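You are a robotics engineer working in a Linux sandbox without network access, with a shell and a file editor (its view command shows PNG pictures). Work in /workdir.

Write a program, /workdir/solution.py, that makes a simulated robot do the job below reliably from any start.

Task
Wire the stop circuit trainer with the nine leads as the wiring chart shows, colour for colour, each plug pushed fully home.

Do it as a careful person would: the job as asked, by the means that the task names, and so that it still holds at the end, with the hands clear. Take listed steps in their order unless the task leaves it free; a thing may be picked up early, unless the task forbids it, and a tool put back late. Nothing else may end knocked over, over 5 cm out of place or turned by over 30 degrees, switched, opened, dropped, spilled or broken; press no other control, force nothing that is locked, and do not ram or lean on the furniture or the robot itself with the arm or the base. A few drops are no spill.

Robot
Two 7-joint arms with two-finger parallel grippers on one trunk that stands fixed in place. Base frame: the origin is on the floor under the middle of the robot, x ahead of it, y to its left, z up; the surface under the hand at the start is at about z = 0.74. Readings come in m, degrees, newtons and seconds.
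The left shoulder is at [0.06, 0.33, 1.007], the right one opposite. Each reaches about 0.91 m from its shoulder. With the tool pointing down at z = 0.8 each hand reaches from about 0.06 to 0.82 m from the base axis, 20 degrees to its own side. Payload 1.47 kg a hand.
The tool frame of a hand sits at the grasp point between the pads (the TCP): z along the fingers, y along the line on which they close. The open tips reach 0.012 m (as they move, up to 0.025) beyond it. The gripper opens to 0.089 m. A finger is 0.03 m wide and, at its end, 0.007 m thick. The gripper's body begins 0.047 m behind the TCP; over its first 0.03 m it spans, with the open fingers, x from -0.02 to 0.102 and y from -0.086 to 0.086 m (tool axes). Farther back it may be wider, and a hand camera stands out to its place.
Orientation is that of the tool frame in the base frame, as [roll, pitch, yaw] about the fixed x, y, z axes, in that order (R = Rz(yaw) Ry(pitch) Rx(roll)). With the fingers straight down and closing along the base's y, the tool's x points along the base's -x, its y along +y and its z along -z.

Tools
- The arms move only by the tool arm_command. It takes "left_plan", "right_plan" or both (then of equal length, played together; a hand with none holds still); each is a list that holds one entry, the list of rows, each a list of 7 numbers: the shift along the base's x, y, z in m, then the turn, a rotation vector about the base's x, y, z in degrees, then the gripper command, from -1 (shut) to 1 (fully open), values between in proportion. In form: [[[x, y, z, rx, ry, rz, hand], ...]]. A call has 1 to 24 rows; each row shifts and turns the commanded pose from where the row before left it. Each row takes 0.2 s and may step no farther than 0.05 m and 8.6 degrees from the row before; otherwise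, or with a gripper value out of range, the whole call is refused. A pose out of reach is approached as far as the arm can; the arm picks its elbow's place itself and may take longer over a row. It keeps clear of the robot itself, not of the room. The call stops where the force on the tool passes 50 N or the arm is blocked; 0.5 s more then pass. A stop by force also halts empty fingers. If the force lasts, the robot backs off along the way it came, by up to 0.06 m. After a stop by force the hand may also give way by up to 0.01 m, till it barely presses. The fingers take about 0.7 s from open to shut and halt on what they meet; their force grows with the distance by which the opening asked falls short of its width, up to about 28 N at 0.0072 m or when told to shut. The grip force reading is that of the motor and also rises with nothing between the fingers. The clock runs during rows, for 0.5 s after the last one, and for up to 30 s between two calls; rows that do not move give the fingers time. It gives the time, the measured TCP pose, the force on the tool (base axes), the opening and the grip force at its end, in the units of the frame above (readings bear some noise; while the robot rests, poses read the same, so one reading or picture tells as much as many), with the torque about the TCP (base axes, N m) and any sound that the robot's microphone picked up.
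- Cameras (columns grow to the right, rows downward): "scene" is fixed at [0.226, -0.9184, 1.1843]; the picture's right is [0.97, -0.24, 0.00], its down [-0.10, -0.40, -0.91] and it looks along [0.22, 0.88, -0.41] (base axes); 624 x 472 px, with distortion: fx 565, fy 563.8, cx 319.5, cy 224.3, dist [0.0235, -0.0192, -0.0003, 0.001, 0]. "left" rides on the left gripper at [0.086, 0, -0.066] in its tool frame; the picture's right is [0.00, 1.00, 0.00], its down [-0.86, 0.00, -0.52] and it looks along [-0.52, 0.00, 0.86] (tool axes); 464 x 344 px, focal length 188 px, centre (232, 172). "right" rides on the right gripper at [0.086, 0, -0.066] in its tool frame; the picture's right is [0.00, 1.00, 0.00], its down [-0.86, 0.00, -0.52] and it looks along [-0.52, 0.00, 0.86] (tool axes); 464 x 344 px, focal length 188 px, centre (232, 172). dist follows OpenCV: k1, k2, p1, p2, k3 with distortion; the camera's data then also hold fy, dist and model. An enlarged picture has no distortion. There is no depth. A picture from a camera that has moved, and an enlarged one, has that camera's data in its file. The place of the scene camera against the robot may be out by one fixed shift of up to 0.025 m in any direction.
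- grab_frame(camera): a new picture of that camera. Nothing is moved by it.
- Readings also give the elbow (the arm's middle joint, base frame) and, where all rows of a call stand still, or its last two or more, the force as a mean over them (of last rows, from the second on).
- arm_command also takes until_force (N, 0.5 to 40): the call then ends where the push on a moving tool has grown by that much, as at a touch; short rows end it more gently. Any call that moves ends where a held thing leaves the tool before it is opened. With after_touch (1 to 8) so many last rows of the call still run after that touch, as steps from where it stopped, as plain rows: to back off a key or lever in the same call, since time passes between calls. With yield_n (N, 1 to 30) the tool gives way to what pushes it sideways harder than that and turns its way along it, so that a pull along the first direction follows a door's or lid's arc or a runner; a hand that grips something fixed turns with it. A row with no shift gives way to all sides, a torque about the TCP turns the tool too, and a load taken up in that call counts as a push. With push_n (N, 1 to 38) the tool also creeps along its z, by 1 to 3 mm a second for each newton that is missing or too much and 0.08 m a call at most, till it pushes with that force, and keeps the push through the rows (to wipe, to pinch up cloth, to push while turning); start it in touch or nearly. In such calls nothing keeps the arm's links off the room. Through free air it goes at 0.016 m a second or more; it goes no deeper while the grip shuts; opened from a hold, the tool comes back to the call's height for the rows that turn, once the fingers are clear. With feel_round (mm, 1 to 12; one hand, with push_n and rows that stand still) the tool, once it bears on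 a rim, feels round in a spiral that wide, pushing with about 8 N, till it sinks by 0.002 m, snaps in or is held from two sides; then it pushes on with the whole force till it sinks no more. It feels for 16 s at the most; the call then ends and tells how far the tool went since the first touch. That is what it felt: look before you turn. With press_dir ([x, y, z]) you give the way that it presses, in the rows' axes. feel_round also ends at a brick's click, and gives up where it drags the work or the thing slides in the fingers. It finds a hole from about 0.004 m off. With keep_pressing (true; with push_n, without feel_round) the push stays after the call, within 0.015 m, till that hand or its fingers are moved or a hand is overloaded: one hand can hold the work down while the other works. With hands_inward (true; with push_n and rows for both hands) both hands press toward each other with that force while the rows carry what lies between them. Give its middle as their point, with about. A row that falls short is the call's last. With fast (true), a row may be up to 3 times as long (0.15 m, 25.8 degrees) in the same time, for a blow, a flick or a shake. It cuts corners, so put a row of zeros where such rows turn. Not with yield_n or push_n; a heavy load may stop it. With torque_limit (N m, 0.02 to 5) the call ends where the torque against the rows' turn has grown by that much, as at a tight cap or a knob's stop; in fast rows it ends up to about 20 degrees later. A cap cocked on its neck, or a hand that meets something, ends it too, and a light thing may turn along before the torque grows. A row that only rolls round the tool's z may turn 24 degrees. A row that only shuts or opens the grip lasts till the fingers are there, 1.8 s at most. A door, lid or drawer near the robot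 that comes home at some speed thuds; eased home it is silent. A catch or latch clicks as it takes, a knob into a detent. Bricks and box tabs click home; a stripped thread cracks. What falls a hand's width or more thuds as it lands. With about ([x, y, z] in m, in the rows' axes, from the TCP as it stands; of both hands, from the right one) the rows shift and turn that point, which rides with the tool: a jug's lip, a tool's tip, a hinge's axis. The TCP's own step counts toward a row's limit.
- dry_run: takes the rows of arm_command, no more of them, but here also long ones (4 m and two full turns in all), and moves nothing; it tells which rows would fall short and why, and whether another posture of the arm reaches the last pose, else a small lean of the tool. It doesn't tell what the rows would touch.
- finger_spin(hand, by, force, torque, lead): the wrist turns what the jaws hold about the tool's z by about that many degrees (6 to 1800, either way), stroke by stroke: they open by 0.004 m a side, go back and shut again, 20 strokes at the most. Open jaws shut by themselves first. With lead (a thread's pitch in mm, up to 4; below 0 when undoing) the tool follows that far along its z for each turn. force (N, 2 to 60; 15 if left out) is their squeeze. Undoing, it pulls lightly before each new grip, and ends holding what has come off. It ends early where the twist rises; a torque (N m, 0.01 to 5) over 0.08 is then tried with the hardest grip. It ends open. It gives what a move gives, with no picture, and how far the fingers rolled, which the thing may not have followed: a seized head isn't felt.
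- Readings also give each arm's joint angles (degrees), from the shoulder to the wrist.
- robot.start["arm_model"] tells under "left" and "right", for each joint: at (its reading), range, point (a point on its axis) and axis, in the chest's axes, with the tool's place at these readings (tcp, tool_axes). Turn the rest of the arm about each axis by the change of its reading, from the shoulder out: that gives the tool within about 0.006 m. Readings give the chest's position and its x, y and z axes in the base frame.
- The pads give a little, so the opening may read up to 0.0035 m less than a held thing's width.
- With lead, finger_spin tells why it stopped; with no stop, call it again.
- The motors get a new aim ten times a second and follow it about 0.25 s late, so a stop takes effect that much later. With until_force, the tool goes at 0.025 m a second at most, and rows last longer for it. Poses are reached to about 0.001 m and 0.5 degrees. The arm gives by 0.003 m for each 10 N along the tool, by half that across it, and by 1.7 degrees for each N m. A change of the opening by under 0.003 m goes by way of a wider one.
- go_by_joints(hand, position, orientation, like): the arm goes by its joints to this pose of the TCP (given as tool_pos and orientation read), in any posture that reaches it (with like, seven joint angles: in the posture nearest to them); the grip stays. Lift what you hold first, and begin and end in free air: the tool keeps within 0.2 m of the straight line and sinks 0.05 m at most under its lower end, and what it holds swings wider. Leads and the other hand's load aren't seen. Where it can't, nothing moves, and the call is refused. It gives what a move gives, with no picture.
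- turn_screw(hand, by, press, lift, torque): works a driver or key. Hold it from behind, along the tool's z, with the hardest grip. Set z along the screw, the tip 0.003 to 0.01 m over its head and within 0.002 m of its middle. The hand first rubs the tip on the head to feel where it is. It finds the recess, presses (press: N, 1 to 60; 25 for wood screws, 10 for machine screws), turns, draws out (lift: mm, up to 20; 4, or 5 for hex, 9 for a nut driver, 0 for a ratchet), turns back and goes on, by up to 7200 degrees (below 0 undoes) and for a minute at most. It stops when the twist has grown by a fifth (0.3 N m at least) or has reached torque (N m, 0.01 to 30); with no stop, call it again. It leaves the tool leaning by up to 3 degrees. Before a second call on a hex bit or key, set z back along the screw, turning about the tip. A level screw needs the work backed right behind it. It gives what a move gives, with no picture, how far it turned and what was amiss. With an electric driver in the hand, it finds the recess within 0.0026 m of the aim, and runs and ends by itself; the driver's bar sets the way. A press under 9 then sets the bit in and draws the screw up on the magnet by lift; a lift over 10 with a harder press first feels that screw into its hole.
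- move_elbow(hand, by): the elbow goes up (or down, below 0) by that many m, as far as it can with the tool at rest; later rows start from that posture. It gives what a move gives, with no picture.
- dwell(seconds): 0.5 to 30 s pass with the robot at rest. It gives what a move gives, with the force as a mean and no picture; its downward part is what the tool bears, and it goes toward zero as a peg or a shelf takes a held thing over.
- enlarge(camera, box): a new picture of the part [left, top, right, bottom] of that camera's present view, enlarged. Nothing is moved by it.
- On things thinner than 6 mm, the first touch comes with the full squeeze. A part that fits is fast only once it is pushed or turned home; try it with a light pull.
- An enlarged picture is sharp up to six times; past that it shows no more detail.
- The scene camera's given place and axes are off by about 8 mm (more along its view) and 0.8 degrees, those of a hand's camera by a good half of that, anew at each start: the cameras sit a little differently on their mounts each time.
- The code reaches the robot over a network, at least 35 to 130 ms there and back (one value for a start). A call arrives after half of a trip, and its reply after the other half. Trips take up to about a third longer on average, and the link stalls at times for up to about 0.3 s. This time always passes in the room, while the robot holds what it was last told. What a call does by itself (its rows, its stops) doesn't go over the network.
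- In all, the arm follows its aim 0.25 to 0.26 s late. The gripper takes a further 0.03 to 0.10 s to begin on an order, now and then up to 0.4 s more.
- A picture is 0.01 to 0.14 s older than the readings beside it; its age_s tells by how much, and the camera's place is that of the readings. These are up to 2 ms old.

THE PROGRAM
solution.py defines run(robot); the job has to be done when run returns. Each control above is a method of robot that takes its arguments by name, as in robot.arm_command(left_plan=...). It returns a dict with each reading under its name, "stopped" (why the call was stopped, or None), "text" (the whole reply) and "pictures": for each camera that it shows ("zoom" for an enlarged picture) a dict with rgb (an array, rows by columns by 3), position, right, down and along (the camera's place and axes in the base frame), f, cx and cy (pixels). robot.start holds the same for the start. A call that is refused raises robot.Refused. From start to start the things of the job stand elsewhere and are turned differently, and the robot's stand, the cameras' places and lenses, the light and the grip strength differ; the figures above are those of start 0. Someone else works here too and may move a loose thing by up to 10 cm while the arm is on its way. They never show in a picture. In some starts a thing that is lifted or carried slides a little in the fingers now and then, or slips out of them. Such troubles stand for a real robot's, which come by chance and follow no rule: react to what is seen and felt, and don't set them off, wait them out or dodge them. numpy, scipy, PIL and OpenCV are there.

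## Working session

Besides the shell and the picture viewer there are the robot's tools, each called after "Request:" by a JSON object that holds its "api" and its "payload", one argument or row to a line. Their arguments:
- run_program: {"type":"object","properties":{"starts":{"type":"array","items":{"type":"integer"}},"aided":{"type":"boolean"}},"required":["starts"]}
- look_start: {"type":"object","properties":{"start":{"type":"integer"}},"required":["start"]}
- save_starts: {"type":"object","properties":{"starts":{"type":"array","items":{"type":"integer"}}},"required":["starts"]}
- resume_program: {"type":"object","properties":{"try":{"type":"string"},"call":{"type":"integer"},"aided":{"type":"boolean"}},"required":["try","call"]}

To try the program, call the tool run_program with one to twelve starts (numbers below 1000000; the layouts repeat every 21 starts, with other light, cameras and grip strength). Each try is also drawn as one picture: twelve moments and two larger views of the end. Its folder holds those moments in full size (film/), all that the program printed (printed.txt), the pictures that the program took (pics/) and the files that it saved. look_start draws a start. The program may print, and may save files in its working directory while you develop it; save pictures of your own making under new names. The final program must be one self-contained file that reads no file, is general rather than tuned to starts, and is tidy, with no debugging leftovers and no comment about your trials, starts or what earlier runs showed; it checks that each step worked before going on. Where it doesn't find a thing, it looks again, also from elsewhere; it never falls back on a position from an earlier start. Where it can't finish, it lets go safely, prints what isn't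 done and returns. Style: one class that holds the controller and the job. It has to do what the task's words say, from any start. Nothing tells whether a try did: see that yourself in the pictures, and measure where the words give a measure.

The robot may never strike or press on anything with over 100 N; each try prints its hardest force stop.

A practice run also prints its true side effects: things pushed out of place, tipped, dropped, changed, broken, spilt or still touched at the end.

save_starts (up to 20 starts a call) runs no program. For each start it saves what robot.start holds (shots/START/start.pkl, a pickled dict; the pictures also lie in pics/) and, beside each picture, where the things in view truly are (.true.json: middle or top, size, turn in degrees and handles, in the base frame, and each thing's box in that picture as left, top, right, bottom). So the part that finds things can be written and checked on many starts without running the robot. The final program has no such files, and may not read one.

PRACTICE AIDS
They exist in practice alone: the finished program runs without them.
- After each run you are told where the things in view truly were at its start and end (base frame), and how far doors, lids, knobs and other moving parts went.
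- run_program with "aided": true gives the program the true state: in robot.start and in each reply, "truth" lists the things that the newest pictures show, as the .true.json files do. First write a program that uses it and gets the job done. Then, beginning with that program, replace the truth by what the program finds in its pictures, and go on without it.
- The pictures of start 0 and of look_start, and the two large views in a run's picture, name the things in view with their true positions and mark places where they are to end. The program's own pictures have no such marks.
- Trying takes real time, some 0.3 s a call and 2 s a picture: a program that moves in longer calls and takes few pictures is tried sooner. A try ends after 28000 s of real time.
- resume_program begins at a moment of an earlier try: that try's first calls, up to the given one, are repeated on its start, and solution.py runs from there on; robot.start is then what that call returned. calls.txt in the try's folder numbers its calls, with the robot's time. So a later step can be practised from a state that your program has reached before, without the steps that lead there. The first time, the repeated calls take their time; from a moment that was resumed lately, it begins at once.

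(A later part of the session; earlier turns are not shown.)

```bash
cd /workdir; sed -n 1,430p dev/job.py
```

```text
from see import *


class Job(See):
    WIRING = (("green", "D", "H"), ("green", "C", "G"), ("yellow", "B", "F"), ("yellow", "A", "E"),
              ("black", "P", "OUT"), ("blue", "R", "N"), ("blue", "M", "V-"), ("red", "K", "IN"), ("red", "J", "V+"))
    UP = np.array([0.0, 0.0, 1.0])
    ZONES = (-0.33, -0.03, 0.27)
    HOVER = 0.16
    TILT, PIVOT, LAST = 52, 0.005, 81
    TRIES = 90

    def start(self):
        self.seated, self.failures, self.bystanders, self.outlets, self.snags = {}, [], [], [], []
        self.spot, self.stalls, self.last_scene = np.zeros(3), 0, None
        self.random = np.random.default_rng(0)

    # ------------------------------------------------------------ looking round

    def nearest_hand(self, point):
        """The hand that sees a place best; the working one unless the other is much nearer."""
        far = {h: np.linalg.norm((self.arms[h]["point"][0] - point)[:2]) for h in self.HANDS}
        return min(self.HANDS, key=lambda h: max(far[h], 0.5) - 0.09 * (h == self.working))

    def survey(self):
        """A coarse model of the whole bench, with the leads that aren't wired yet and which lies on which."""
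        views, shift = [], self.random.uniform(-0.05, 0.05, 3) * (self.stalls > 1) * [1, 1, 0]
        for y in sorted(self.ZONES, reverse=self.working == "left"):
            centre = shift + [0.055, y, 0]
            views += self.inspect(self.nearest_hand(centre), centre, 0.58)
        colours = [self.colour_of(a) for _, a, b in self.WIRING if a not in self.seated or b not in self.seated]
        scene = self.model_of(views, set(colours), -np.ones(3), np.ones(3))
        scene.leads = [lead for c in set(colours) for lead in self.find_leads(scene, c, colours.count(c), [p for p in self.tethers() if p.colour == c])]
        for lead in scene.leads:
            lead.under = [(other, self.weight_on(lead, other)) for other in scene.leads if other is not lead]
        self.show(scene)
        return scene

    def close_up(self, hand, colour, point, span=0.2):
        """A fine model of what lies round a point."""
        scene = self.model_of(self.inspect(hand, point, span), [colour], point - 0.42 * span, point + 0.42 * span)
        self.show(scene)
        return scene

    def model_of(self, views, colours, low, high):
        scene = self.carve(views, low, high)
        places = np.array([[9, 9, 9], *(self.sockets[n] + 0.015 * self.UP for n in self.seated)])
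        scene.plugs = [p for p in self.find_plugs(scene, colours) if np.linalg.norm(places - p.centre, axis=1).min() > 0.014]
        scene.all = np.vstack(scene.points)
        scene.colours = np.concatenate([np.full(len(p), k) for k, p in enumerate(scene.points)])
        return scene

    def weight_on(self, lower, upper):
        """From 0 to 1 and a little more, how surely one lead would take another along when lifted."""
        shares = [np.clip(0.5 + higher / 0.005, 0, 1) * (0.4 if barrel else 1) for _, higher, barrel in self.crossings(lower, upper)]
        return 0.8 * max(shares, default=0) + 0.2 * min(sum(shares), 2.5)

    @staticmethod
    def burial(lead):
        return sum(weight for _, weight in lead.under)

    def forget(self, scene, lead):
        """Take a lead that has been moved out of a model."""
        keep = (scene.colours != lead.colour) | (cKDTree(self.body(lead)[0][:, :2]).query(scene.all[:, :2])[0] > 0.01)
        scene.all, scene.colours = scene.all[keep], scene.colours[keep]
        scene.plugs = [p for p in scene.plugs if not any(p is q for q in lead.plugs)]
        scene.leads = [other for other in scene.leads if other is not lead]
        for other in scene.leads:
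            other.under = [pair for pair in other.under if pair[0] is not lead]

    # ------------------------------------------------------------ grips

    def solid(self, points, margin=0.0):
        """Height of what is fixed under points, with the plugs that are in their sockets."""
        height = self.floor(points, margin)
        for name in self.seated:
            near = np.linalg.norm((points - self.sockets[name])[..., :2], axis=-1) < 0.007 + margin
            height = np.where(near, self.FACE + self.BARREL + 0.003, height)
        return height

    def lowest_tips(self, pose, opening, margin=0.0015):
        """How low the finger tips can come at this pose without touching what is fixed."""
        u, v = np.mgrid[-0.015:0.0151:0.005, -1:1.01:0.125].reshape(2, -1)
        shapes = [(np.c_[u, v * (opening / 2 + thick)], rise) for thick, rise in ((0.007, 0), (0.01, 0.004), (0.013, 0.008), (0.045, 0.036))]
        shapes.append((np.mgrid[-0.02:0.103:0.01, -0.086:0.087:0.01].reshape(2, -1).T, 0.069))
        points, rises = np.vstack([p for p, _ in shapes]), np.concatenate([np.full(len(p), rise) for p, rise in shapes])
        return (self.solid(pose[:3] + points @ self.axes(pose)[:, :2].T, margin) - rises).max()

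    def crowding(self, points, pose, opening, between):
        """About how many millimetres of cable are in the fingers' way; between weighs what lies between them."""
        u, v, h = ((points - pose[:3]) @ self.axes(pose) * [1, 1, -1] + [0, 0, self.TIPS]).T
        v = np.abs(v) - opening / 2
        weight = np.select([(v < -0.001) & (h > 0), (v < 0.0075) & (h > 0), (v < 0.0135) & (h > 1.3 * (v - 0.007)) & (h > 0),
                            (v < 0.03) & (h > 0.036)], [between, 1, 0.4, 0.05])
        weight = weight * np.clip((0.017 - np.abs(u)) / 0.003, 0, 1) * np.where(h > 0.02, 0.4, 1)
        return weight.sum() / 5

    def mistrust(self, point):
        """A cost for taking hold where that has failed lately."""
        return 7 * sum(np.linalg.norm(point - p) < 0.015 for p in self.failures[-12:])

    def plug_grips(self, scene, plug):
        """Ways to take a plug by its rear with the fingers pointing down."""
        near = np.linalg.norm((scene.all - plug.rear)[:, :2], axis=1) < 0.05
        points, own = scene.all[near], scene.colours[near] == plug.colour
        raised = points - np.outer(np.clip(points[:, 2] - plug.centre[2], -0.006, 0.012), self.UP) * 0.7
        outlet = plug.rear + self.OUTLET * plug.axis
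        itself = (self.apart(raised, plug.rear, plug.axis, self.BARREL) < np.where(own, 0.0092, 0.0075)) | \
            own & (self.apart(raised, outlet, plug.outlet, 0.016) < 0.0055)
        points, grips = points[~itself], []
        if plug.axis[2] < -0.94:
            ways = [(plug.rear + 0.006 * plug.axis, self.bearing(plug.outlet) + turn, 0.018, plug.rear[2] - 0.013, 0.005, cost)
                    for turn, cost in ((90, 0), (-90, 0), (60, 1), (120, 1), (-60, 1), (-120, 1), (180, 4), (0, 4))]
        elif plug.axis[2] < 0.3:
            level, side = self.unit(plug.axis * [1, 1, 0]), self.across(plug.axis)[0]
            steep = np.clip(-plug.axis[2] / 0.7, 0, 1)
            middle = plug.rear + 0.0075 * plug.axis
            ways = [(middle - 0.0075 * level + shift * side, self.bearing(-plug.axis), opening, middle[2] - 0.003 - 0.002 * steep, 0.001,
                     (0.019 - opening) * 500 + abs(shift) * 800 + 10 * max(0, plug.axis[2]))
                    for opening, shift in ((0.019, 0), (0.016, 0), (0.016, 0.001), (0.016, -0.001))]
        else:
            ways = []
        for point, yaw, opening, wanted, spare, cost in ways:
            pose = np.r_[point[:2], 0, yaw, 0, 0]
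            tips = max(wanted, self.lowest_tips(pose, opening) + 0.0003)
            pose[2] = tips + self.TIPS
            if tips < wanted + spare:
                cost += self.crowding(points, pose, opening, 0.7) + self.mistrust(plug.centre) + 10 * max(0, 0.2 - plug.margin)
                grips.append(Record(pose=pose, opening=opening, plug=plug, colour=plug.colour, point=plug.centre, cost=cost))
        return grips

    def cable_grips(self, scene, colour, marks):
        """Ways to take a cable at marks: a point, the way on from its plug, and the length back to that plug."""
        grips = []
        for mark, way, slack in marks:
            near = np.linalg.norm((scene.all - mark)[:, :2], axis=1) < 0.04
            points, own = scene.all[near], scene.colours[near] == colour
            piece = points[own & (np.linalg.norm((points - mark) * [1, 1, 0.7], axis=1) < 0.006)]
            if len(piece) < 4 or abs(way[2]) > 0.7:
                continue
            point = piece.mean(0)
            point -= (point - mark) @ way * way
            offset = points - point - np.outer((points - point) @ way, way)
            itself = own & (np.linalg.norm(offset * [1, 1, 0.5], axis=1) < 0.0045)
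            for opening in (0.016, 0.011):
                pose = np.r_[point[:2], 0, self.bearing(way), 0, 0]
                lowest = self.lowest_tips(pose, opening) + 0.0004
                tips = max(point[2] - 0.006, lowest)
                pose[2] = tips + self.TIPS
                if tips < point[2] - 0.0025 or tips < self.floor(point) + 0.0005:
                    cost = self.crowding(points[~itself], pose, opening, np.where(own[~itself], 0.4, 1)) + self.mistrust(point)
                    cost += 300 * (0.016 - opening) + 1.5 * (tips == lowest) + 3 * abs(way[2]) + 45 * abs(slack - 0.04)
                    grips += [Record(pose=pose + [0, 0, 0, turn, 0, 0], opening=opening, plug=None, colour=colour, point=point,
                                     mark=(mark, way, slack), turn=turn, cost=cost) for turn in (0, 180)]
        return grips

    def marks_on(self, lead):
        """Marks along a lead's cable, each with the way on from its nearer plug and the length back to that."""
        marks = []
        for k in range(3, len(lead.path) - 3, 2):
            way, length = self.unit(lead.path[k + 2] - lead.path[k - 2]), 0.012 + 0.005 * k
            marks.append((lead.path[k], way, length) if length < self.LEAD / 2 else (lead.path[k], -way, self.LEAD - length))
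        return marks

    def loose_marks(self, scene, colour, known):
        """Marks on stretches of cable of the colour that lie apart from the known paths."""
        points, marks = scene.points[colour], []
        if len(points):
            tree = cKDTree(points)
            _, first = np.unique(np.round(points / 0.02), axis=0, return_index=True)
            for point in points[first][cKDTree(np.vstack([[9, 9, 9], *known])).query(points[first])[0] > 0.02]:
                piece = points[tree.query_ball_point(point, 0.018)]
                if len(piece) > 25:
                    sizes, ways = np.linalg.eigh(np.cov(piece.T))
                    marks += [(piece.mean(0), ways[:, 2], 0.19)] * bool(sizes[2] > 8 * sizes[1])
        return marks

    def best_grip(self, grips, socket):
        """The best of the grips with the hand for it; a plug's hand has to reach the socket too."""
        grips, found = sorted(grips, key=lambda g: g.cost)[:24], []
        for hand in self.HANDS if grips else ():
            strain = self.plan(hand, np.array([[np.r_[g.pose[:2], self.HOVER, g.pose[3:]], g.pose] for g in grips]), False)[1]
            for grip, s in zip(grips, strain):
                there = self.service[hand, socket]
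                if s < 0.9 and (there < 0.9 or not grip.plug):
                    cost = grip.cost + 3 * s + 2 * min(there, 1.5) + 0.5 * (hand != self.working)
                    found.append(Record(**{**vars(grip), "cost": cost}, hand=hand, socket=socket))
        return min(found, key=lambda g: g.cost, default=None)

    def rate_hands(self):
        """How awkward each socket is for each hand."""
        self.service = {
            (hand, name): self.postures(hand, np.array([np.r_[place[:2], z, yaw, 0, 0] for yaw in (90, -90) for z in (0.09, 0.2)]), False)[1].max()
            for hand in self.HANDS for name, place in self.sockets.items()}

    def refine(self, guess, within=0.014):
        """Look closely at what a grip is to take; gives the best grip there, or None."""
        scene = self.close_up(guess.hand, guess.colour, guess.point)
        if guess.plug:
            plugs = [p for p in scene.plugs if np.linalg.norm(p.centre - guess.point) < within and p.quality > 0.55]
            grips = [g for p in sorted(plugs, key=lambda p: -p.quality)[:1] for g in self.plug_grips(scene, p)]
        else:
            grips = self.cable_grips(scene, guess.colour, [m for m in guess.marks if np.linalg.norm(m[0] - guess.point) < 0.045])
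        grip = self.best_grip(grips, guess.socket)
        self.note("refined", self.told(grip))
        return grip

    def descend(self, hand, grip):
        """Bring the open fingers down round the thing; false if something stops them."""
        lifted = lambda z: grip.pose + np.r_[z * self.UP, 0, 0, 0]
        self.engage(hand)
        (q,), (strain,) = self.plan(hand, np.array([[lifted(self.HOVER - grip.pose[2]), grip.pose]]))
        if strain >= 1 or not self.reach(hand, lifted(self.HOVER - grip.pose[2]), q):
            self.note("unreachable", strain)
            return False
        self.move(hand, opening=grip.opening)
        if self.move(hand, lifted(0.045), step=0.03, rest=1) and self.move(hand, lifted(0.003), step=0.004, until_force=3):
            for share in (0.8, 0.7):
                miss = grip.pose[:3] - self.pose(hand)[:3]
                if np.abs(miss).max() > 0.0005 and not self.reading["stopped"]:
                    self.move(hand, self.aimed(hand) + np.r_[miss * (share, share, 1), 0, 0, 0], step=0.0015, until_force=3)
        self.note("descended", self.pose(hand) - grip.pose, self.force(hand), bool(self.reading["stopped"]))
        return self.pose(hand)[2] - grip.pose[2] < (0.0012 if grip.plug else 0.003)

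    def take(self, hand, grip):
        """Take hold of a plug or a cable and lift it a little; gives how it is held, or None."""
        plug, held = grip.plug, Record(colour=grip.colour, widths=(0.0105, 0.0135) if grip.plug else (0.0012, 0.0048))
        pull = 25 if plug and plug.axis[2] < -0.94 else 8
        if self.descend(hand, grip):
            self.move(hand, opening=0.0)
            self.note("closed", self.width(hand))
            if plug:
                pose = self.pose(hand)
                held.rear, held.outlet = (plug.rear - pose[:3]) @ self.axes(pose) * [1, 0, 1], plug.outlet @ self.axes(pose)
                held.axis = self.unit(plug.axis @ self.axes(pose) * [1, 0, 1])
                held.anchor = self.PIVOT, self.UP, (held.rear + self.PIVOT * held.axis)[2]
            pops = self.pops
            lifted = self.holding(hand, held) and self.rise(hand, 0.03, step=0.005, until_force=pull) and self.holding(hand, held)
            self.pops = pops
            if lifted:
                return held
            self.note("not taken", self.width(hand), self.force(hand), self.reading["stopped"])
        self.let_go(hand, max(grip.opening, self.width(hand) + 0.005))
        return None

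    def let_go(self, hand, opening=0.024):
        """Open the fingers and draw them up."""
        self.move(hand, opening=opening)
        self.rise(hand, 0.035, step=0.01)
        self.rise(hand, max(0.001, self.HOVER - self.pose(hand)[2]), step=0.03, opening=self.SPAN)

    def holding(self, hand, held):
        return held.widths[0] < self.width(hand) < held.widths[1]

    # ------------------------------------------------------------ turning a plug upright

    def stations(self, scene, near):
        """Places on the panel's walls where a pin can bear, the best first."""
        x0, x1, y0, y1, _ = self.PANEL
        places = [((x, y, 0), yaw) for y in np.arange(y0 + 0.02, y1 - 0.01, 0.02) for x, yaw in ((x1, 0), (x0, 180))]
        places += [((x, y, 0), yaw) for x in np.arange(x0 + 0.02, x1 - 0.01, 0.02) for y, yaw in ((y1, 90), (y0, -90))]
        points, found = scene.all[scene.all[:, 2] > 0.012], []
        for place, yaw in places:
            out = self.heading(yaw)
            u, v, z = ((points - place) @ np.array([out, np.cross(self.UP, out), self.UP]).T).T
            swept = (np.abs(v) < 0.022) & (u < 0.065) & (z > 0.012 + 0.45 * u.clip(0) - 1.2 * u.clip(None, 0)) | \
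                (np.abs(v) < 0.09) & (u > -0.14) & (u < 0.1) & (z > 0.085)
            far = max(np.linalg.norm((place + 0.03 * out - p)[:2]) for p in near)
            seen = len(self.showing(scene.views, place + 0.01 * out + 0.02 * self.UP))
            cost = swept.sum() / 15 + 10 * far + 150 * max(0, far - 0.26) + 2 * max(0, 3 - seen) + (1, 0, 3)[abs(yaw) // 90]
            cost += 3 * (self.floor(place - 0.03 * out, 0.02) > 0.045)
            found.append(Record(place=np.array(place), yaw=yaw, cost=cost))
        return sorted(found, key=lambda s: s.cost)

    def pivot_path(self, held, station):
        """Poses that bear the pin on a wall and swing the hand over it till the plug hangs along the fingers."""
        pitch, out = np.degrees(np.arctan2(held.axis[2], -held.axis[0])), self.heading(station.yaw)
        first, poses = np.clip(self.TILT - pitch, 0, 55), []
        for turned in np.linspace(pitch, self.LAST, 10):
            slope = np.radians(min(first + turned, 84 + turned / 15))
            pose = np.r_[0, 0, 0, station.yaw, np.degrees(slope) - turned, 0]
            tip = station.place + 0.0019 * out + (0.02 + 0.004 * turned / 90) * self.UP
            lever = (self.LENGTH - self.PIVOT) * (np.cos(slope) * out + np.sin(slope) * self.UP)
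            pose[:3] = tip + lever - self.axes(pose) @ (held.rear + self.PIVOT * held.axis)
            poses.append(pose)
        clear = poses[0] + np.r_[0.007 * out, 0, 0, 0]
        return np.array([np.r_[clear[:2], self.HOVER, clear[3:]], clear] + poses)

    def upright(self, held):
        return -0.38 < held.axis[0] < 0.3 and held.axis[2] > 0.9

    @staticmethod
    def swing(held, axis):
        """Note that the held plug has turned between the pads."""
        angle = np.arctan2(axis[0], axis[2]) - np.arctan2(held.axis[0], held.axis[2])
        held.axis, held.outlet = axis, Rotation.from_rotvec([0, angle, 0]).apply(held.outlet)

    def pivot(self, hand, held, station):
        """Turn the held plug in the fingers; the hand is over the station."""
        path = self.pivot_path(held, station)
        self.move(hand, path[1] + np.r_[0.03 * self.UP, 0, 0, 0], step=0.03)
        done = self.move(hand, path[1], step=0.005, until_force=4) and self.move(hand, path[2:], step=0.004, until_force=14)
        pose = self.pose(hand)
        self.note("pivoted", done, self.force(hand), self.width(hand))
        if done:
            out, turn = self.heading(station.yaw), self.axes(pose)
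            held.anchor = 0.044, out @ turn, out @ (station.place - pose[:3]) + 0.0019
            axis = self.heading(180 - self.LAST)[[0, 2, 1]]
            held.rear = held.rear + self.PIVOT * (held.axis - axis)
            self.swing(held, axis)
        self.move(hand, self.aimed(hand) + np.r_[0.003 * self.heading(station.yaw) + 0.03 * self.UP, 0, 0, 0], step=0.015)
        self.rise(hand, self.HOVER - self.pose(hand)[2], step=0.025)
        return done and self.holding(hand, held)

    # ------------------------------------------------------------ plugging in

    def carry_pose(self, held, tip, yaw):
        """The pose that holds the plug upright with its tip at a point."""
        pose = np.r_[0, 0, 0, yaw, np.degrees(np.arctan2(-held.axis[0], held.axis[2])), 0]
        pose[:3] = tip - self.axes(pose) @ (held.rear + self.LENGTH * held.axis)
        return pose

    def point_of(self, hand, held, s=See.LENGTH):
        """Where a point of the held plug's axis is; the tip, unless told otherwise."""
        pose = self.pose(hand)
        return pose[:3] + self.axes(pose) @ (held.rear + s * held.axis)

    def check_hold(self, held):
        """Work out from its pictures how the plug sits in the fingers; false if it can't be plugged in so."""
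        rear, axis, clear = self.gauge(held.views, held.rear, held.axis, held.anchor)
        pose = self.to_pose(held.views[-1]["hand"], *held.views[-1]["tool"])
        barrel = pose[:3] + (rear + np.linspace(0.01, 0.026, 5)[:, None] * axis) @ self.axes(pose).T
        likes = [self.read(held.views[-1], like, barrel).mean() for like in held.views[-1]["like"][:4]] + [0.3]
        self.note("hold", (rear * 1000).round(1), "angle", np.degrees(np.arcsin(axis[:2])).round(1),
                  "tip", ((rear + self.LENGTH * axis) * 1000).round(1), round(clear, 2), np.round(likes, 1))
        held.rear = rear
        self.swing(held, axis)
        return clear > 0.42 and np.argmax(likes) == held.colour and self.upright(held)

    def hover(self, hand, held, socket, yaw):
        """Take pictures of the held plug from three places near its socket; gives the cable that lies round the socket."""
        place, held.views = self.sockets[socket], []
        for ahead, aside in ((0.045, 0.022), (0.045, -0.022), (0.022, 0)):
            tip = place + ahead * self.heading(yaw) + aside * self.heading(yaw + 90) + 0.045 * self.UP
            self.move(hand, self.carry_pose(held, tip, yaw), step=0.02, rest=2)
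            held.views.append(self.look(hand, self.point_of(hand, held, 0.027), 0.135))
        scene = self.carve(held.views, place - 0.03, place + 0.03, self.FACE + 0.014)
        offsets = [(points - place)[:, :2] for points in scene.points]
        cover = np.vstack([o[np.linalg.norm(o, axis=1) < limit] for o, limit in zip(offsets, [0.007] * 4 + [0.011])])
        self.note("cover", len(cover), [len(o) for o in offsets], held.views[0].get("call"))
        return np.vstack(offsets), cover

    def touch(self, hand, held, point, yaw):
        """Set the pin down on the panel, which tells how long the held plug stands out; gives the correction, or None."""
        height = self.point_of(hand, held)[2] - self.FACE
        self.move(hand, [self.carry_pose(held, point + z * self.UP, yaw) for z in (max(height, 0.009), 0.009)], step=0.02, rest=1)
        if self.move(hand, self.carry_pose(held, point - 0.01 * self.UP, yaw), step=0.0013, until_force=2) or not self.holding(hand, held):
            return None
        pose, early = self.pose(hand), self.point_of(hand, held)[2] - self.FACE
        self.note("touch", self.point_of(hand, held) - point, self.force(hand))
        self.rise(hand, 0.004, step=0.004)
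        held.anchor = self.LENGTH, self.axes(pose)[2], self.FACE - pose[2]
        return early if self.check_hold(held) else None

    def sweep(self, hand, held, socket, yaw, cable, cover, before):
        """Push the cable that covers a socket aside with the pin; gives the way it was pushed."""
        place, options = self.sockets[socket], []
        empty = np.array([p for n, p in self.sockets.items() if n not in self.seated and n != socket] + [[9, 9, 9]])
        near = cable[np.linalg.norm(cable, axis=1) < 0.016]
        run = np.linalg.eigh(np.cov(near.T))[1][:, 1]
        for way in self.heading(np.arange(0, 360, 22.5)):
            line = place + np.arange(-0.016, 0.046, 0.002)[:, None] * way
            blocked = np.flatnonzero(self.solid(line[8:], 0.008) > self.FACE + 0.001)
            length = min(0.03 + 0.007 * len(before), 0.002 * np.r_[blocked, 99][0] - 0.002)
            for back in (0.006, 0.011, 0.016):
                start, end = place - back * way, place + length * way
                cost = (np.linalg.norm(cable - start[:2], axis=1) < 0.004).sum() + 6 * np.mean(cover @ way[:2] < -back)
                cost += 4 * abs(run @ way[:2]) - 300 * cover.mean(0) @ way[:2] + 100 * back - 200 * length
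                cost += 20 * (self.solid(start, 0.008) > self.FACE + 0.001) + 1.5 * sum(way @ b > 0.5 for b in before)
                cost += 2 * (np.linalg.norm(empty - end, axis=1).min() < 0.02) + way[0]
                options.append((cost, start, end, way))
        _, start, end, way = min(options, key=lambda option: option[0])
        self.note("sweep", start - place, end - place)
        if self.touch(hand, held, start, yaw) is not None:
            self.trim(hand, held, start + 0.0012 * self.UP)
            self.move(hand, self.aimed(hand) + np.r_[end - start, 0, 0, 0], step=0.004, until_force=3)
            self.move(hand, self.aimed(hand) - np.r_[0.006 * way, 0, 0, 0])
        self.rise(hand, self.FACE + 0.045 - self.point_of(hand, held)[2], step=0.015)
        return way

    def trim(self, hand, held, tip):
        """Bring the pin's tip to a point by small steps, as the arm's joints stick a little."""
        for k in range(4):
            miss = tip - self.point_of(hand, held)
            if np.linalg.norm(miss[:2]) < 0.0005 + 0.0001 * k and abs(miss[2]) < 0.0008:
                break
            self.move(hand, self.aimed(hand) + np.r_[miss * (0.7 if k else 1), 0, 0, 0], step=0.004)

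    def insert(self, hand, held, socket, yaw):
        """Clear the socket, feel the pin's height on its rim, then push the pin in; true once it is well in."""
        place, sweeps = self.sockets[socket], []
        while True:
            cable, cover = self.hover(hand, held, socket, yaw)
            if not self.holding(hand, held) or not self.check_hold(held):
                return False
            if len(cover) < 5 or len(sweeps) == 4:
                break
            sweeps.append(self.sweep(hand, held, socket, yaw, cable, cover, sweeps))
        side = self.heading(yaw + 90) * np.sign(held.outlet[1] + 1e-6)
        for rim in (place + 0.006 * side, place - 0.006 * side):
            early = self.touch(hand, held, rim, yaw)
            if early is None:
                return False
            if early < 0.0018:
                break
        for ahead, aside in ((0, 0), (0.0015, 0), (-0.0015, 0), (0, 0.0015), (0, -0.0015), (0.003, 0), (-0.003, 0)):
            aim = place + ahead * self.heading(yaw) + aside * side
            self.move(hand, [self.carry_pose(held, aim + z * self.UP, yaw) for z in (0.005, 0.003)], step=0.004)
            self.trim(hand, held, aim + 0.0018 * self.UP)
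            self.rise(hand, -0.009, step=0.0013, until_force=3.5)
            self.note("entered", self.point_of(hand, held) - place, self.force(hand))
            if not self.holding(hand, held):
                return False
            if self.FACE - self.point_of(hand, held)[2] > 0.0035:
                self.move(hand, self.carry_pose(held, aim - 0.021 * self.UP, yaw), step=0.002, until_force=8)
                self.note("pushed", self.point_of(hand, held) - place, self.force(hand))
                return True
            self.rise(hand, 0.004, step=0.004)
        return False
```

```bash
cd /workdir; sed -n 430,850p dev/job.py; cat dev/rig.py; cat dev/dbg.py
```

```text
    def feel_top(self, hand, top):
        """How far above the pose top the shut fingers meet something; -1 if they meet nothing."""
        free = self.move(hand, top - np.r_[0.004 * self.UP, 0, 0, 0], step=0.002, until_force=2)
        return -1 if free else self.pose(hand)[2] - top[2]

    def press_home(self, hand, socket, yaw):
        """Press on the plug with shut fingers unless it is home; gives how far it then stands proud."""
        top = np.r_[self.sockets[socket] + (self.BARREL + self.TIPS) * self.UP, yaw, 0, 0]
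        lifted = lambda z: top + np.r_[z * self.UP, 0, 0, 0]
        self.move(hand, lifted(0.02), step=0.02)
        self.move(hand, opening=0.0)
        proud = self.feel_top(hand, top)
        for push, enough in ((19, 0.0002), (28, 0.0008)):
            if proud < enough:
                break
            self.move(hand, lifted(-0.022), step=0.002, until_force=push)
            self.note("pressed", self.pose(hand) - top, self.force(hand))
            self.move(hand, lifted(max(0, self.pose(hand)[2] - top[2]) + 0.005), step=0.01, rest=1)
            proud = self.feel_top(hand, top)
        self.note("proud", socket, proud)
        self.move(hand, lifted(0.025))
        return proud

    # ------------------------------------------------------------ carrying

    def bare_places(self, scene, hand):
        """Places on the table with a cost for laying a plug there."""
        spots = np.mgrid[-0.11:0.24:0.01, -0.55:0.45:0.01, 0:1].reshape(3, -1).T
        spots = spots[self.solid(spots, 0.03) == 0]
        seen = sum(self.read(v, v["hidden"], spots, 9.0) < 0.005 for v in scene.views)
        room = cKDTree(np.vstack([scene.all[:, :2], np.full((12, 2), 9)])).query(spots[:, :2], 12)[0][:, -1].clip(0, 0.09)
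        walls = sum(self.solid(spots, margin) > 0.01 for margin in (0.04, 0.05, 0.06, 0.07, 0.08))
        reach = np.linalg.norm((spots - self.arms[hand]["point"][0])[:, :2], axis=1)
        cost = -100 * room + 0.8 * walls + 3 * (seen < 2) + 60 * (-0.07 - spots[:, 0]).clip(0) + self.random.uniform(0, 0.5, len(spots))
        return spots, cost + 60 * (reach - 0.55).clip(0) + 100 * (0.29 - reach).clip(0) + 60 * (spots[:, 1] - 0.36).clip(0)

    def landing_spot(self, scene, hand, socket):
        """A bare place on the table for a lead's free plug, most of the lead's length from its socket."""
        spots, cost = self.bare_places(scene, hand)
        place = self.sockets[socket]
        far = np.linalg.norm((spots - place)[:, :2], axis=1)
        alike = cKDTree(np.vstack([[9, 9], scene.all[(scene.colours == self.colour_of(socket)), :2]]))
        crossed = (alike.query(np.linspace(place, spots, 14)[6:, :, :2], 4, distance_upper_bound=0.02)[0][..., -1] < 1).any(0)
        return spots[np.argmin(cost + 1.5 * crossed + 25 * (0.28 - far).clip(0) + 150 * (far - 0.31).clip(0))]

    def angle(self, a, b):
        return np.abs(self.wrap(self.bearing(a) - self.bearing(b)))

    def strand_cost(self, socket, end):
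        """How much a cable that runs from a socket to a point is in the way of other sockets."""
        place, cost = self.sockets[socket], 0
        for name, other in self.sockets.items():
            gap = self.apart(other, place, self.unit(end - place), np.linalg.norm(end - place))
            if name != socket:
                cost += 1.2 * np.exp(-(gap / 0.012) ** 2) if name in self.seated else 3 * np.exp(-(gap / 0.024) ** 2)
        return cost

    def loops(self, scene, socket):
        """Where the loop of a socket's lead could reach to, with a cost for what it would cover."""
        ends = socket, self.mate_of(socket)
        a, b = (self.sockets[n] for n in ends)
        ways, major = self.heading(np.arange(0, 360, 15)), self.LEAD / 2 - 0.03
        along = ways @ self.unit(b - a)
        tips = (a + b) / 2 + ways / np.sqrt(along ** 2 / major ** 2 + (1 - along ** 2) / (major ** 2 - (b - a) @ (b - a) / 4))[:, None]
        loose = cKDTree(np.vstack([[9, 9], *(lead.path[:, :2] for lead in scene.leads)]))
        left = len(self.seated) < 16
        return tips, np.array([sum(self.strand_cost(n, tip) for n in ends) + 2 * share ** 2 + 1.5 * left * (1 + way[0])
                               + 5 * np.exp(-(loose.query(tip[:2])[0] / 0.04) ** 2) for tip, way, share in zip(tips, ways, along)])

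    def approaches(self, scene, held, socket, anchor, tether):
        """Ways to bring the upright plug to its socket so that its cable trails behind it, with their costs."""
        place, (tips, costs), options = self.sockets[socket], self.loops(scene, socket), []
        if tether:
            for tip, cost in zip(tips, costs):
                cost += 2 * (max(0, self.angle(tether.outlet, tip - tether.rear) - 45) / 60) ** 2
                for share, turn in itertools.product((1.15, 0.8, 0.45), (0, -30, 30)):
                    gate = place + share * (tip - place)
                    gate[0] = max(gate[0], self.TABLE[0] - 0.015)
                    rise = np.sqrt(max(0.28 ** 2 - ((gate - tether.rear)[:2] ** 2).sum(), 0.01))
                    options.append((cost + 3 * (1.15 - share) + abs(turn) / 40, self.bearing(tip - place) + turn, [gate + rise * self.UP, gate + 0.06 * self.UP]))
        else:
            high = np.r_[anchor[:2] + 0.5 * (place - anchor)[:2], 0.22]
            for way in self.heading(np.arange(0, 360, 15)):
                cost = 6 * (max(0, self.angle(way, anchor - place) - 55) / 50) ** 2 + self.strand_cost(socket, place + 0.06 * way)
                options.append((cost + 2 * (max(0, self.angle(way, tips[costs.argmin()] - place) - 30) / 60) ** 2, self.bearing(way), [high]))
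        paths, costs = [], []
        for cost, bearing, tips in options:
            yaw = bearing + np.degrees(np.arctan2(held.outlet[1], held.outlet[0]))
            paths.append([self.carry_pose(held, tip, yaw) for tip in (*tips, place + 0.04 * self.heading(yaw) + 0.06 * self.UP, place)])
            costs.append(cost + 3 * sum(n == socket and self.angle(way, self.heading(bearing)) < 35 for n, way in self.outlets))
        return np.array(paths), np.array(costs)

    def lift_free(self, hand, held, spot):
        """Lift the held lead till it hangs free over the spot."""
        here, shoulder, paths = self.aimed(hand), self.arms[hand]["point"][0], []
        away = (here[:3] - shoulder) * [1, 1, 0]
        low = np.r_[here[:2], 0.14, here[3:]]
        for top, far in ((0.54, 0.6), (0.54, 0.5), (0.5, 0.55), (0.5, 0.42)):
            above = shoulder + self.unit(away) * np.clip(np.linalg.norm(away), 0.3, far)
            for tilt, turn in ((0, 0), (30, 0), (55, 0), (30, 40), (30, -40)):
                first = self.wrap(self.bearing(away) + turn - here[3])
                for yaw in here[3] + np.array([first, first - 360 * np.sign(first)]):
                    high = np.r_[above[:2], top, yaw, tilt, 0]
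                    end = yaw + self.wrap(self.bearing(spot - shoulder) - self.bearing(away))
                    paths.append([here, low, (low + high) / 2, high, np.r_[spot[:2], top, end, tilt, 0]])
        strain = self.follow(hand, np.tile(self.joints(hand), (len(paths), 1)), np.array(paths))[1]
        path = paths[int(np.argmin(strain.clip(0.7) + 0.003 * np.arange(len(paths))))]
        self.note("lift", strain.min(), np.round(path[3], 2))
        if strain.min() > 1.1:
            return False
        if not self.move(hand, path[1:4], until_force=5):
            self.snags += [held.colour] * self.holding(hand, held)
            return False
        return self.move(hand, path[4], step=0.02, rest=4)

    def swing_to(self, hand, paths, costs):
        """Turn the hand on its way to where the best of the paths begins; gives that path's number, or None."""
        order = np.argsort(costs)
        for some in (order[k:k + 24] for k in range(0, min(len(order), 120), 24)):
            q, strain = self.plan(hand, np.array(paths)[some])
            total = costs[some] + 2 * strain + 0.7 * np.abs(q[:, 6] - self.joints(hand)[6])
            for k in [k for k in np.argsort(total) if strain[k] < 0.92][:3]:
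                path = paths[some[k]]
                if self.reach(hand, path[0], q[k], sag=0.05, step=0.02) and (
                        self.foresee(hand, path[1:])[1] or self.glide(hand, q[k], 0.05) and self.foresee(hand, path[1:])[1]):
                    return some[k]
                if self.width(hand) < 0.0012:
                    return None
        self.note("no swing", strain.min(), self.aimed(hand), np.degrees(self.joints(hand)).round())
        return None

    def perch(self, hand, point):
        """A place in the air at or near a point, not too close to the hand's shoulder."""
        away = (point - self.arms[hand]["point"][0]) * [1, 1, 0]
        return point + self.unit(away) * max(0, 0.3 - np.linalg.norm(away))

    def put_down(self, hand, held, spot):
        """Lay what is held on the table, at the spot if the arm gets there, and let go."""
        self.note("put down", self.width(hand))
        if self.width(hand) > 0.0012:
            self.rise(hand, max(0, self.HOVER - self.pose(hand)[2]), step=0.02, until_force=5)
            if spot is not None:
                paths = [[np.r_[spot[:2], z, yaw, 0, 0] for z in (0.14, 0.03)] for yaw in self.aimed(hand)[3] + np.arange(0, 360, 45)]
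                self.swing_to(hand, paths, np.zeros(8))
            here = self.aimed(hand)
            low = np.r_[here[:2], self.lowest_tips(here * [1, 1, 1, 1, 0, 0], 0.03, 0.005) + self.TIPS + 0.005, here[3], 0, 0]
            if self.travel(hand, low + np.r_[0.06 * self.UP, 0, 0, 0], step=0.02):
                self.move(hand, low, step=0.004, until_force=2)
        self.let_go(hand, 0.03)
        return False

    def lay_out(self, grip, scene):
        """Take a loose lead by its cable and lay it out with its plugs on bare places."""
        hand, slack = grip.hand, grip.mark[2]
        held = self.take(hand, grip)
        if held is None:
            return False
        spot, (spots, cost) = self.landing_spot(scene, hand, grip.socket), self.bare_places(scene, hand)
        tail = spots[np.argmin(cost + 60 * np.abs(np.linalg.norm(spots - spot, axis=1) - 0.24))]
        free = self.lift_free(hand, held, tail) and self.rise(hand, self.LEAD - slack - self.pose(hand)[2], step=0.015)
        self.note("lay out", free, spot, tail, self.width(hand))
        if not free or not self.holding(hand, held):
            return self.put_down(hand, held, None)
        way = self.unit((spot - tail) * [1, 1, 0])
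        high, low = spot - 0.03 * way + (slack + 0.08) * self.UP, spot - 0.85 * slack * way
        low[2] = self.solid(low, 0.03) + 0.05
        turns, points = np.arange(-160, 161, 40), (self.perch(hand, (self.aimed(hand)[:3] + high) / 2), high, low)
        paths = [[np.r_[point, yaw, 0, 0] for point in points] for yaw in self.bearing(-way) + grip.turn + turns]
        k = self.swing_to(hand, paths, np.abs(turns) / 40)
        if k is not None and self.move(hand, paths[k][1], step=0.02):
            self.move(hand, paths[k][2], step=0.005, until_force=3)
        here = self.aimed(hand)
        self.move(hand, np.r_[here[:2], self.lowest_tips(here, 0.02, 0.005) + self.TIPS + 0.006, here[3:]], step=0.005, until_force=2)
        self.let_go(hand)
        self.peek(hand, spot, 0.6)
        return k is not None

    def stand_up(self, hand, held, scene, anchor, place, tethered):
        """Carry the held plug to a wall of the panel and turn it upright there."""
        stations, paths = self.stations(scene, (anchor, place)), []
        for station in stations:
            path = self.pivot_path(held, station)[[0, 1, 6, 11]]
            high = np.r_[(anchor + station.place)[:2] / 2, 0.22 if tethered else 0.28]
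            paths.append([np.r_[self.perch(hand, high), station.yaw, 0, 0], *path])
        k = self.swing_to(hand, paths, np.array([station.cost for station in stations]))
        self.note("station", k, k is not None and stations[k])
        return k is not None and self.move(hand, paths[k][1], step=0.02) and self.holding(hand, held) and self.pivot(hand, held, stations[k])

    def plug_in(self, grip, scene, tether):
        """Take a plug, turn it upright and put it into its socket; tether is its lead's other plug if that is in."""
        hand, socket, place = grip.hand, grip.socket, self.sockets[grip.socket]
        held = self.take(hand, grip)
        if held is None:
            return False
        if tether:
            anchor, spot, here = tether.rear, self.landing_spot(scene, hand, tether.socket), self.aimed(hand)
            nearer = self.unit((anchor - here[:3]) * [1, 1, 0]) * max(0, np.linalg.norm((anchor - here[:3])[:2]) - 0.27)
            free = self.move(hand, np.r_[(here[:3] + nearer)[:2], self.HOVER, here[3:]], until_force=5)
        else:
            anchor = spot = self.landing_spot(scene, hand, socket)
            free = self.lift_free(hand, held, spot)
            self.peek(hand, self.pose(hand)[:3] - 0.25 * self.UP, 0.8)
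            free = free and self.rise(hand, 0.40 - self.pose(hand)[2], step=0.015)
        self.spot = spot
        self.note("spot", spot, free, self.width(hand))
        if not free or not self.holding(hand, held):
            return self.put_down(hand, held, None)
        if not self.upright(held) and not self.stand_up(hand, held, scene, anchor, place, tether):
            return self.put_down(hand, held, spot)
        paths, costs = self.approaches(scene, held, socket, anchor, tether)
        k = self.swing_to(hand, paths, costs)
        self.note("approach", k is not None and (paths[k][0].round(2), costs[k].round(1), costs.min().round(1)))
        if k is None or not self.move(hand, paths[k][1:-1], step=0.016) or not self.holding(hand, held):
            return self.put_down(hand, held, spot)
        yaw = paths[k][0][3]
        if not self.insert(hand, held, socket, yaw) and self.holding(hand, held):
            self.peek(hand, place, 0.2)
            return self.put_down(hand, held, spot)
        outlet = self.unit(self.axes(self.pose(hand)) @ held.outlet * [1, 1, 0])
        self.move(hand, opening=0.02)
        self.rise(hand, 0.025, step=0.01)
        self.outlets.append((socket, outlet))
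        proud = self.press_home(hand, socket, yaw)
        if proud > -0.003:
            self.seated[socket] = Record(colour=grip.colour, rear=place + (self.BARREL + max(proud, 0)) * self.UP, axis=-self.UP,
                                         outlet=outlet, socket=socket, home=proud < 0.001, checked=False, quality=1, margin=1)
        self.rise(hand, self.HOVER + 0.02 - self.pose(hand)[2], opening=self.SPAN)
        self.peek(hand, place, 0.5)
        return socket in self.seated

    # ------------------------------------------------------------ the job

    def colour_of(self, socket):
        return next(self.COLOURS.index(lead[0]) for lead in self.WIRING if socket in lead[1:])

    def mate_of(self, socket):
        return next(lead[3 - lead.index(socket)] for lead in self.WIRING if socket in lead[1:])
< truncated lines 239-249 >
...lugs and the best on a cable, with an extra cost."""
        socket, found = self.next_socket(colour), []
        for plug in plugs:
            stuck = any(p is not plug and p.axis[2] < -0.94 for p in plugs)
            found.append((self.best_grip(self.plug_grips(scene, plug), socket), 12 * stuck + 12 * max(0, 0.75 - plug.quality)))
        stuck = lead and any(p.axis[2] < -0.94 for p in lead.plugs)
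        found.append((self.best_grip(self.cable_grips(scene, colour, marks), socket), 7 + 8 * bool(stuck)))
        return [Record(**vars(grip), marks=marks, extra=extra + more, lead=lead) for grip, more in found if grip]

    def attempt(self, grips, scene):
        """Go through the most promising grips on loose leads till one is borne out by a close look, and use it."""
        grips = sorted(grips, key=lambda g: g.cost + g.extra)[:4]
        self.note("choices", *[self.told(g) for g in grips])
        for k, guess in enumerate(grips):
            grip = self.refine(guess)
            rival = min([g.cost + g.extra for g in grips[k + 1:]] + [np.inf])
            if grip and grip.cost < (10 if grip.plug else 25) + 2 * self.stalls and \
                    (grip.cost < guess.cost + 3 or grip.cost + guess.extra < rival + 3):
                if guess.lead:
                    self.forget(scene, guess.lead)
                done = self.plug_in(grip, scene, None) if grip.plug else self.lay_out(grip, scene)
                self.note("RESULT", "plug" if grip.plug else "cable", grip.socket, done)
                self.failures += [] if done else [grip.point]
                return
            self.failures.append(guess.point)

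    def disorder(self, socket):
        """How much the cable of a socket's lead would lie in the way of the sockets still empty."""
        ends = socket, self.mate_of(socket)
        empty = np.array([p for n, p in self.sockets.items() if n not in self.seated and n not in ends] or [[9, 9, 9]])
        return sum((np.exp(-((empty[:, 1] - y) / 0.06) ** 2) * (empty[:, 0] < x - 0.01)).sum() for x, y, _ in map(self.sockets.get, ends))

    def begin_lead(self, scene):
        """Choose the loose lead that comes best, from the top of the heap, and work on its first plug."""
        grips, self.bystanders = [], scene.plugs
        for colour in filter(self.next_socket, range(5)):
            extra, leads = self.disorder(self.next_socket(colour)), [lead for lead in scene.leads if lead.colour == colour]
            least = min(map(self.burial, scene.leads), default=0)
            for lead in leads:
                self.note("lead", self.COLOURS[colour], [p.centre.round(3) for p in lead.plugs], "doubt %.0f buried %.1f" % (lead.doubt, self.burial(lead)))
                if self.burial(lead) < least + 0.9 + 0.3 * self.stalls:
                    grips += self.choices(scene, colour, lead.plugs, self.marks_on(lead), extra + 20 * self.burial(lead) + 0.1 * lead.doubt, lead)
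            if self.stalls > 1 or not leads:
                for plug in scene.plugs:
                    if plug.colour == colour and plug.quality > 0.6 and not any(plug is p for lead in leads for p in lead.plugs):
                        grips += self.choices(scene, colour, [plug], [], extra + 16)
                known = [self.trace(scene, p, [])[1][0] for p in self.seated.values() if p.colour == colour] + [lead.path for lead in leads]
                grips += self.choices(scene, colour, [], self.loose_marks(scene, colour, known), extra + 20)
        self.attempt(grips, scene)

    def clear_off(self, scene, lead):
        """Move the top one of the loose leads that lie on a lead elsewhere; false if there are none."""
        heap = [lead]
        for lower in heap:
            heap += [upper for upper, weight in lower.under if weight > 0.6 and not any(upper is h for h in heap)]
        grips = [grip for upper in heap[1:] if self.next_socket(upper.colour) and not any(hasattr(p, "socket") for p in upper.plugs)
                 for grip in self.choices(scene, upper.colour, [], self.marks_on(upper), 20 * self.burial(upper), upper)]
        if grips:
            self.attempt(grips, scene)
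        return bool(grips)

    def partner(self, scene, lead, tether):
        """Where the loose plug of a half wired lead is and within what distance, or None if that isn't clear."""
        plugs = [p for p in lead.plugs if p is not tether] if lead else []
        if not self.next_socket(tether.colour) and sum(p.colour == tether.colour for p in self.tethers()) == 1:
            plugs = plugs or sorted([p for p in scene.plugs if p.colour == tether.colour and p.quality > 0.6], key=lambda p: -p.quality)
            return (plugs[0].centre, 0.02) if plugs else (lead.path[-1] if lead else self.spot, 0.07)
        if not lead:
            return None
        point = plugs[0].centre if plugs else lead.path[-1]
        stayed = plugs and any(p.colour == tether.colour and np.linalg.norm(p.centre - point) < 0.008 for p in self.bystanders)
        others = np.vstack([[9, 9, 9], *(o.path for o in scene.leads if o is not lead and o.colour == lead.colour)])
        alone = cKDTree(others).query(lead.path)[0].min() > 0.01 and np.linalg.norm(others - point, axis=1).min() > 0.05
        self.note("partner", point, len(plugs), "doubt %.0f margin %.0f" % (lead.doubt, lead.margin), stayed, alone)
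        if not stayed and (plugs and lead.margin > 9 - self.stalls or alone and np.linalg.norm(point - self.spot) < 0.12):
            return point, 0.014 if plugs else 0.04
        return None

    def finish_lead(self, scene, tether):
        """Work on the loose plug of a half wired lead; if that can't be had, lay the lead out anew."""
        lead = next((lead for lead in scene.leads if any(p is tether for p in lead.plugs)), None)
        if lead and self.stalls < 4 and self.clear_off(scene, lead):
            return
        socket, found, grip = self.mate_of(tether.socket), self.partner(scene, lead, tether), None
        if found:
            point = np.r_[found[0][:2], max(found[0][2], 0.006)]
            grip = self.refine(Record(hand=self.nearest_hand(point), colour=tether.colour, plug=True, point=point, socket=socket), found[1])
        if lead:
            self.forget(scene, lead)
        if not grip or grip.cost > 11 + self.stalls:
            self.reseat(tether, scene)
        elif self.plug_in(grip, scene, tether):
            self.last_scene = scene if lead and not self.burial(lead) else None
        else:
            self.failures.append(grip.point)
        self.note("RESULT second", socket, socket in self.seated)

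    def reseat(self, plug, scene, socket=None):
        """Draw a plug out of its socket and put it in again, or into another one."""
        del self.seated[plug.socket]
        socket, plug.centre = socket or plug.socket, plug.rear + 0.015 * plug.axis
        grip = self.best_grip(self.plug_grips(scene, plug), socket)
        self.note("RESEAT", plug.socket, self.told(grip))
        done = grip and self.plug_in(grip, scene, self.seated.get(self.mate_of(socket)))
        if not done:
            self.check(plug)

    def check(self, plug):
        """Feel whether a plug is still in its socket and home, and press it home if need be."""
        hand = min(self.HANDS, key=lambda h: max(self.service[h, plug.socket], 0.6) - 0.1 * (h == self.working))
        place = self.sockets[plug.socket]
        self.engage(hand)
        yaws = self.bearing(place - self.arms[hand]["point"][0]) + np.array([0, 45, -45, 90, -90])
        q, strain = self.plan(hand, np.array([[np.r_[place[:2], z, yaw, 0, 0] for z in (0.15, 0.085)] for yaw in yaws]))
        k, plug.checked = np.argmin(strain.clip(0.6)), True
        self.seated[plug.socket] = plug
        if self.reach(hand, np.r_[place[:2], 0.15, yaws[k], 0, 0], q[k]):
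            proud = self.press_home(hand, plug.socket, yaws[k])
            plug.home, plug.rear = proud < 0.001, place + (self.BARREL + max(proud, 0)) * self.UP
            if proud < -0.003:
                del self.seated[plug.socket]
            self.rise(hand, 0.15 - self.pose(hand)[2])

    def next_step(self):
        """Do the next thing that the job needs; false once there is none."""
        home, pops = sum(p.home for p in self.seated.values()), self.pops
        amiss = [p for p in self.seated.values() if not p.home]
        crossed = [p for p in self.seated.values() if self.snags.count(p.colour) > 2 and self.next_socket(p.colour)]
        self.note("=====", len(self.seated), list(self.seated)[-2:], "stalls", self.stalls, "pops", pops)
        if pops or len(self.seated) == len(self.sockets) and not amiss:
            unchecked, self.pops = [p for p in self.seated.values() if pops or not p.checked], 0
            for plug in sorted(unchecked, key=lambda p: (p.rear[1], p.rear[0])):
                self.check(plug)
            return bool(unchecked or pops)
        scene, self.last_scene = self.last_scene or self.survey(), None
        if amiss:
            self.reseat(amiss[0], scene)
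        elif self.tethers():
            self.finish_lead(scene, self.tethers()[-1])
        elif crossed:
            self.snags = []
            self.reseat(crossed[-1], scene, self.next_socket(crossed[-1].colour))
        else:
            self.begin_lead(scene)
        for plug in self.seated.values():
            plug.checked = False
        self.stalls = 0 if sum(p.home for p in self.seated.values()) > home else self.stalls + 1
        return True

    def wire(self):
        for _ in range(self.TRIES):
            if not self.next_step():
                break

    def run(self):
        self.start()
        self.learn_print(self.set_up())
        self.rate_hands()
        self.wire()
        for hand in self.HANDS:
            self.park(hand)

    def show(self, scene):
        pass

    def peek(self, hand, point, span):
        pass

    def told(self, g):
        return g and "<%s %s %s %s %s c%.1f+%.1f>" % (
            self.COLOURS[g.colour], "plug" if g.plug else "cable%.0f" % (1000 * g.mark[2]), g.socket, g.hand, (g.point * 1000).round().astype(int), g.cost, getattr(g, "extra", 0))
import sys; sys.path.insert(0,'/workdir/dev')
from job import *; from dbg import *
import vis, traceback
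class T(Dbg,Job):
    def show(s,scene):
        os.makedirs('scenes',exist_ok=True)
        hi=scene.low[:2]+np.array(scene.votes.shape[1:])*s.CELL
        px=0.001 if hi[1]-scene.low[1]>0.4 else 0.0005
        cv2.imwrite('scenes/%04d.png'%s.ncalls,vis.top(s,scene,[l.path for l in getattr(scene,'leads',[])],px=px,lo=scene.low[:2],hi=hi))
        if hasattr(scene,'leads'): s.note('leads',' '.join('%s%d/%.0f/%.0f/b%.1f'%('ygbrk'[l.colour],len(l.plugs),l.doubt,l.margin,s.burial(l)) for l in scene.leads))
        s.note('scene',[v['call'] for v in scene.views][::4],' '.join('(%.0f,%.0f,%.0f q%.0f m%.0f)'%(*p.centre*1000,p.quality*100,p.margin*100) for p in scene.plugs))
    def peek(s,hand,point,span): s.side(point,span)
def go(robot,minutes,state=None,steps=999):
    import importlib,time as tm
    t0=tm.time(); stamp=lambda:os.path.exists('/workdir/dev/RELOAD') and os.path.getmtime('/workdir/dev/RELOAD')
    last=stamp()
    if state: s=T.load(state,robot)
    else:
        s=T(robot); s.start(); s.learn_print(s.set_up()); s.rate_hands()
    errors=0
    for n in range(steps):
        if tm.time()-t0>60*minutes or os.path.exists('STOP') or os.path.exists('/workdir/dev/STOP') or errors>2: break
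        if stamp()!=last:
            last=stamp()
            for m in ('core','see','job','dbg','vis','rig'): importlib.reload(sys.modules[m])
            s.__class__=sys.modules['rig'].T; s.note('RELOADED')
        s.dump('step_%04d.pkl'%s.ncalls)
        try:
            if not s.next_step(): s.note('FINISHED'); break
        except Exception:
            s.note('ERROR',traceback.format_exc()); errors+=1
            for h in s.HANDS:
                if s.opening[h]<0.05: s.let_go(h)
    for h in s.HANDS: s.park(h)
    s.dump('end.pkl'); print(len(s.seated),'seated; wall min',round((tm.time()-t0)/60),'cpu',round(tm.process_time()))
import pickle, time, numpy as np, os
np.set_printoptions(precision=4,suppress=True,linewidth=220)
class Dbg:
    """mixin: log to log.txt, keep views"""
    def note(self,*w):
        with open('log.txt','a') as f: print('[%4d %6.1f %5.0f]'%(getattr(self,'ncalls',0),self.reading.get('time_s',0),time.process_time()),*w,file=f)
    def extra(self):
        return [l[:200] for l in self.reading['text'].split('\n') if not l.startswith(('left_','right_','chest','time','stops so')) and 'allow a turn' not in l]
    def command(self,hand,rows,**o):
        ok=super().command(hand,rows,**o); self.ncalls=getattr(self,'ncalls',0)+1
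        e=self.extra()
        if e or getattr(self,'verbose',0): self.note('  cmd',hand,len(rows),o or '',self.pose(hand).round(4),'w',self.width(hand),'F',self.force(hand).round(1),np.degrees(self.joints(hand)).round(0) if getattr(self,'verbose',0)>1 else '',e or '')
        return ok
    def jump(self,hand,q):
        ok=super().jump(hand,q); self.ncalls=getattr(self,'ncalls',0)+1
        e=self.extra()
        if e or getattr(self,'verbose',0): self.note('  jump',hand,ok,self.pose(hand).round(3),np.degrees(self.joints(hand)).round(0),e or '')
        return ok
    def picture(self,hand,box):
        v=super().picture(hand,box); self.ncalls=getattr(self,'ncalls',0)+1; v['call']=self.ncalls
        os.makedirs('views',exist_ok=True); pickle.dump({k:x for k,x in v.items() if k!='rgb'}|{'rgb':v['rgb']},open('views/%04d.pkl'%self.ncalls,'wb'))
        return v
    def dump(self,name=None):
        d={k:v for k,v in self.__dict__.items() if k not in('robot','last_scene')}|{'last_scene':None}
        d['reading']={k:v for k,v in self.reading.items() if k!='pictures'}
        pickle.dump(d,open(name or 'state_%04d.pkl'%self.ncalls,'wb'))
    @classmethod
    def load(cls,path,robot=None):
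        s=cls.__new__(cls); s.__dict__.update(pickle.load(open(path,'rb'))); s.robot=robot
        if robot is not None and 'left_tool_pos' in robot.start: s.reading=robot.start
        return s
    def side(self,p,span=0.12):
        c=self.scene_cam; w=self.turn@np.array(p[:3])+self.origin-np.array(c['position'])
        z=w@c['along']; u=c['cx']+c['f']*(w@c['right'])/z; v=c['cy']+c['f']*(w@c['down'])/z; h=np.clip(c["f"]*span/z/2,52,310)
        u=np.clip(u,h,624-h); v=np.clip(v,h*.756,472-h*.756)
        im=self.robot.enlarge(camera='scene',box=[int(u-h),int(v-h*.756),int(u+h),int(v+h*.756)])['pictures']['zoom']
        self.ncalls+=1; os.makedirs('views',exist_ok=True)
        import cv2
        pickle.dump(dict(rgb=cv2.resize(im['rgb'],(464,344)),call=self.ncalls,hand='scene'),open('views/%04d.pkl'%self.ncalls,'wb'))
    @property
    def scene_cam(self):
        k=int(os.getcwd().split('start')[-1])%21
        return pickle.load(open('/workdir/shots/%d/start.pkl'%k,'rb'))['pictures']['scene']
```

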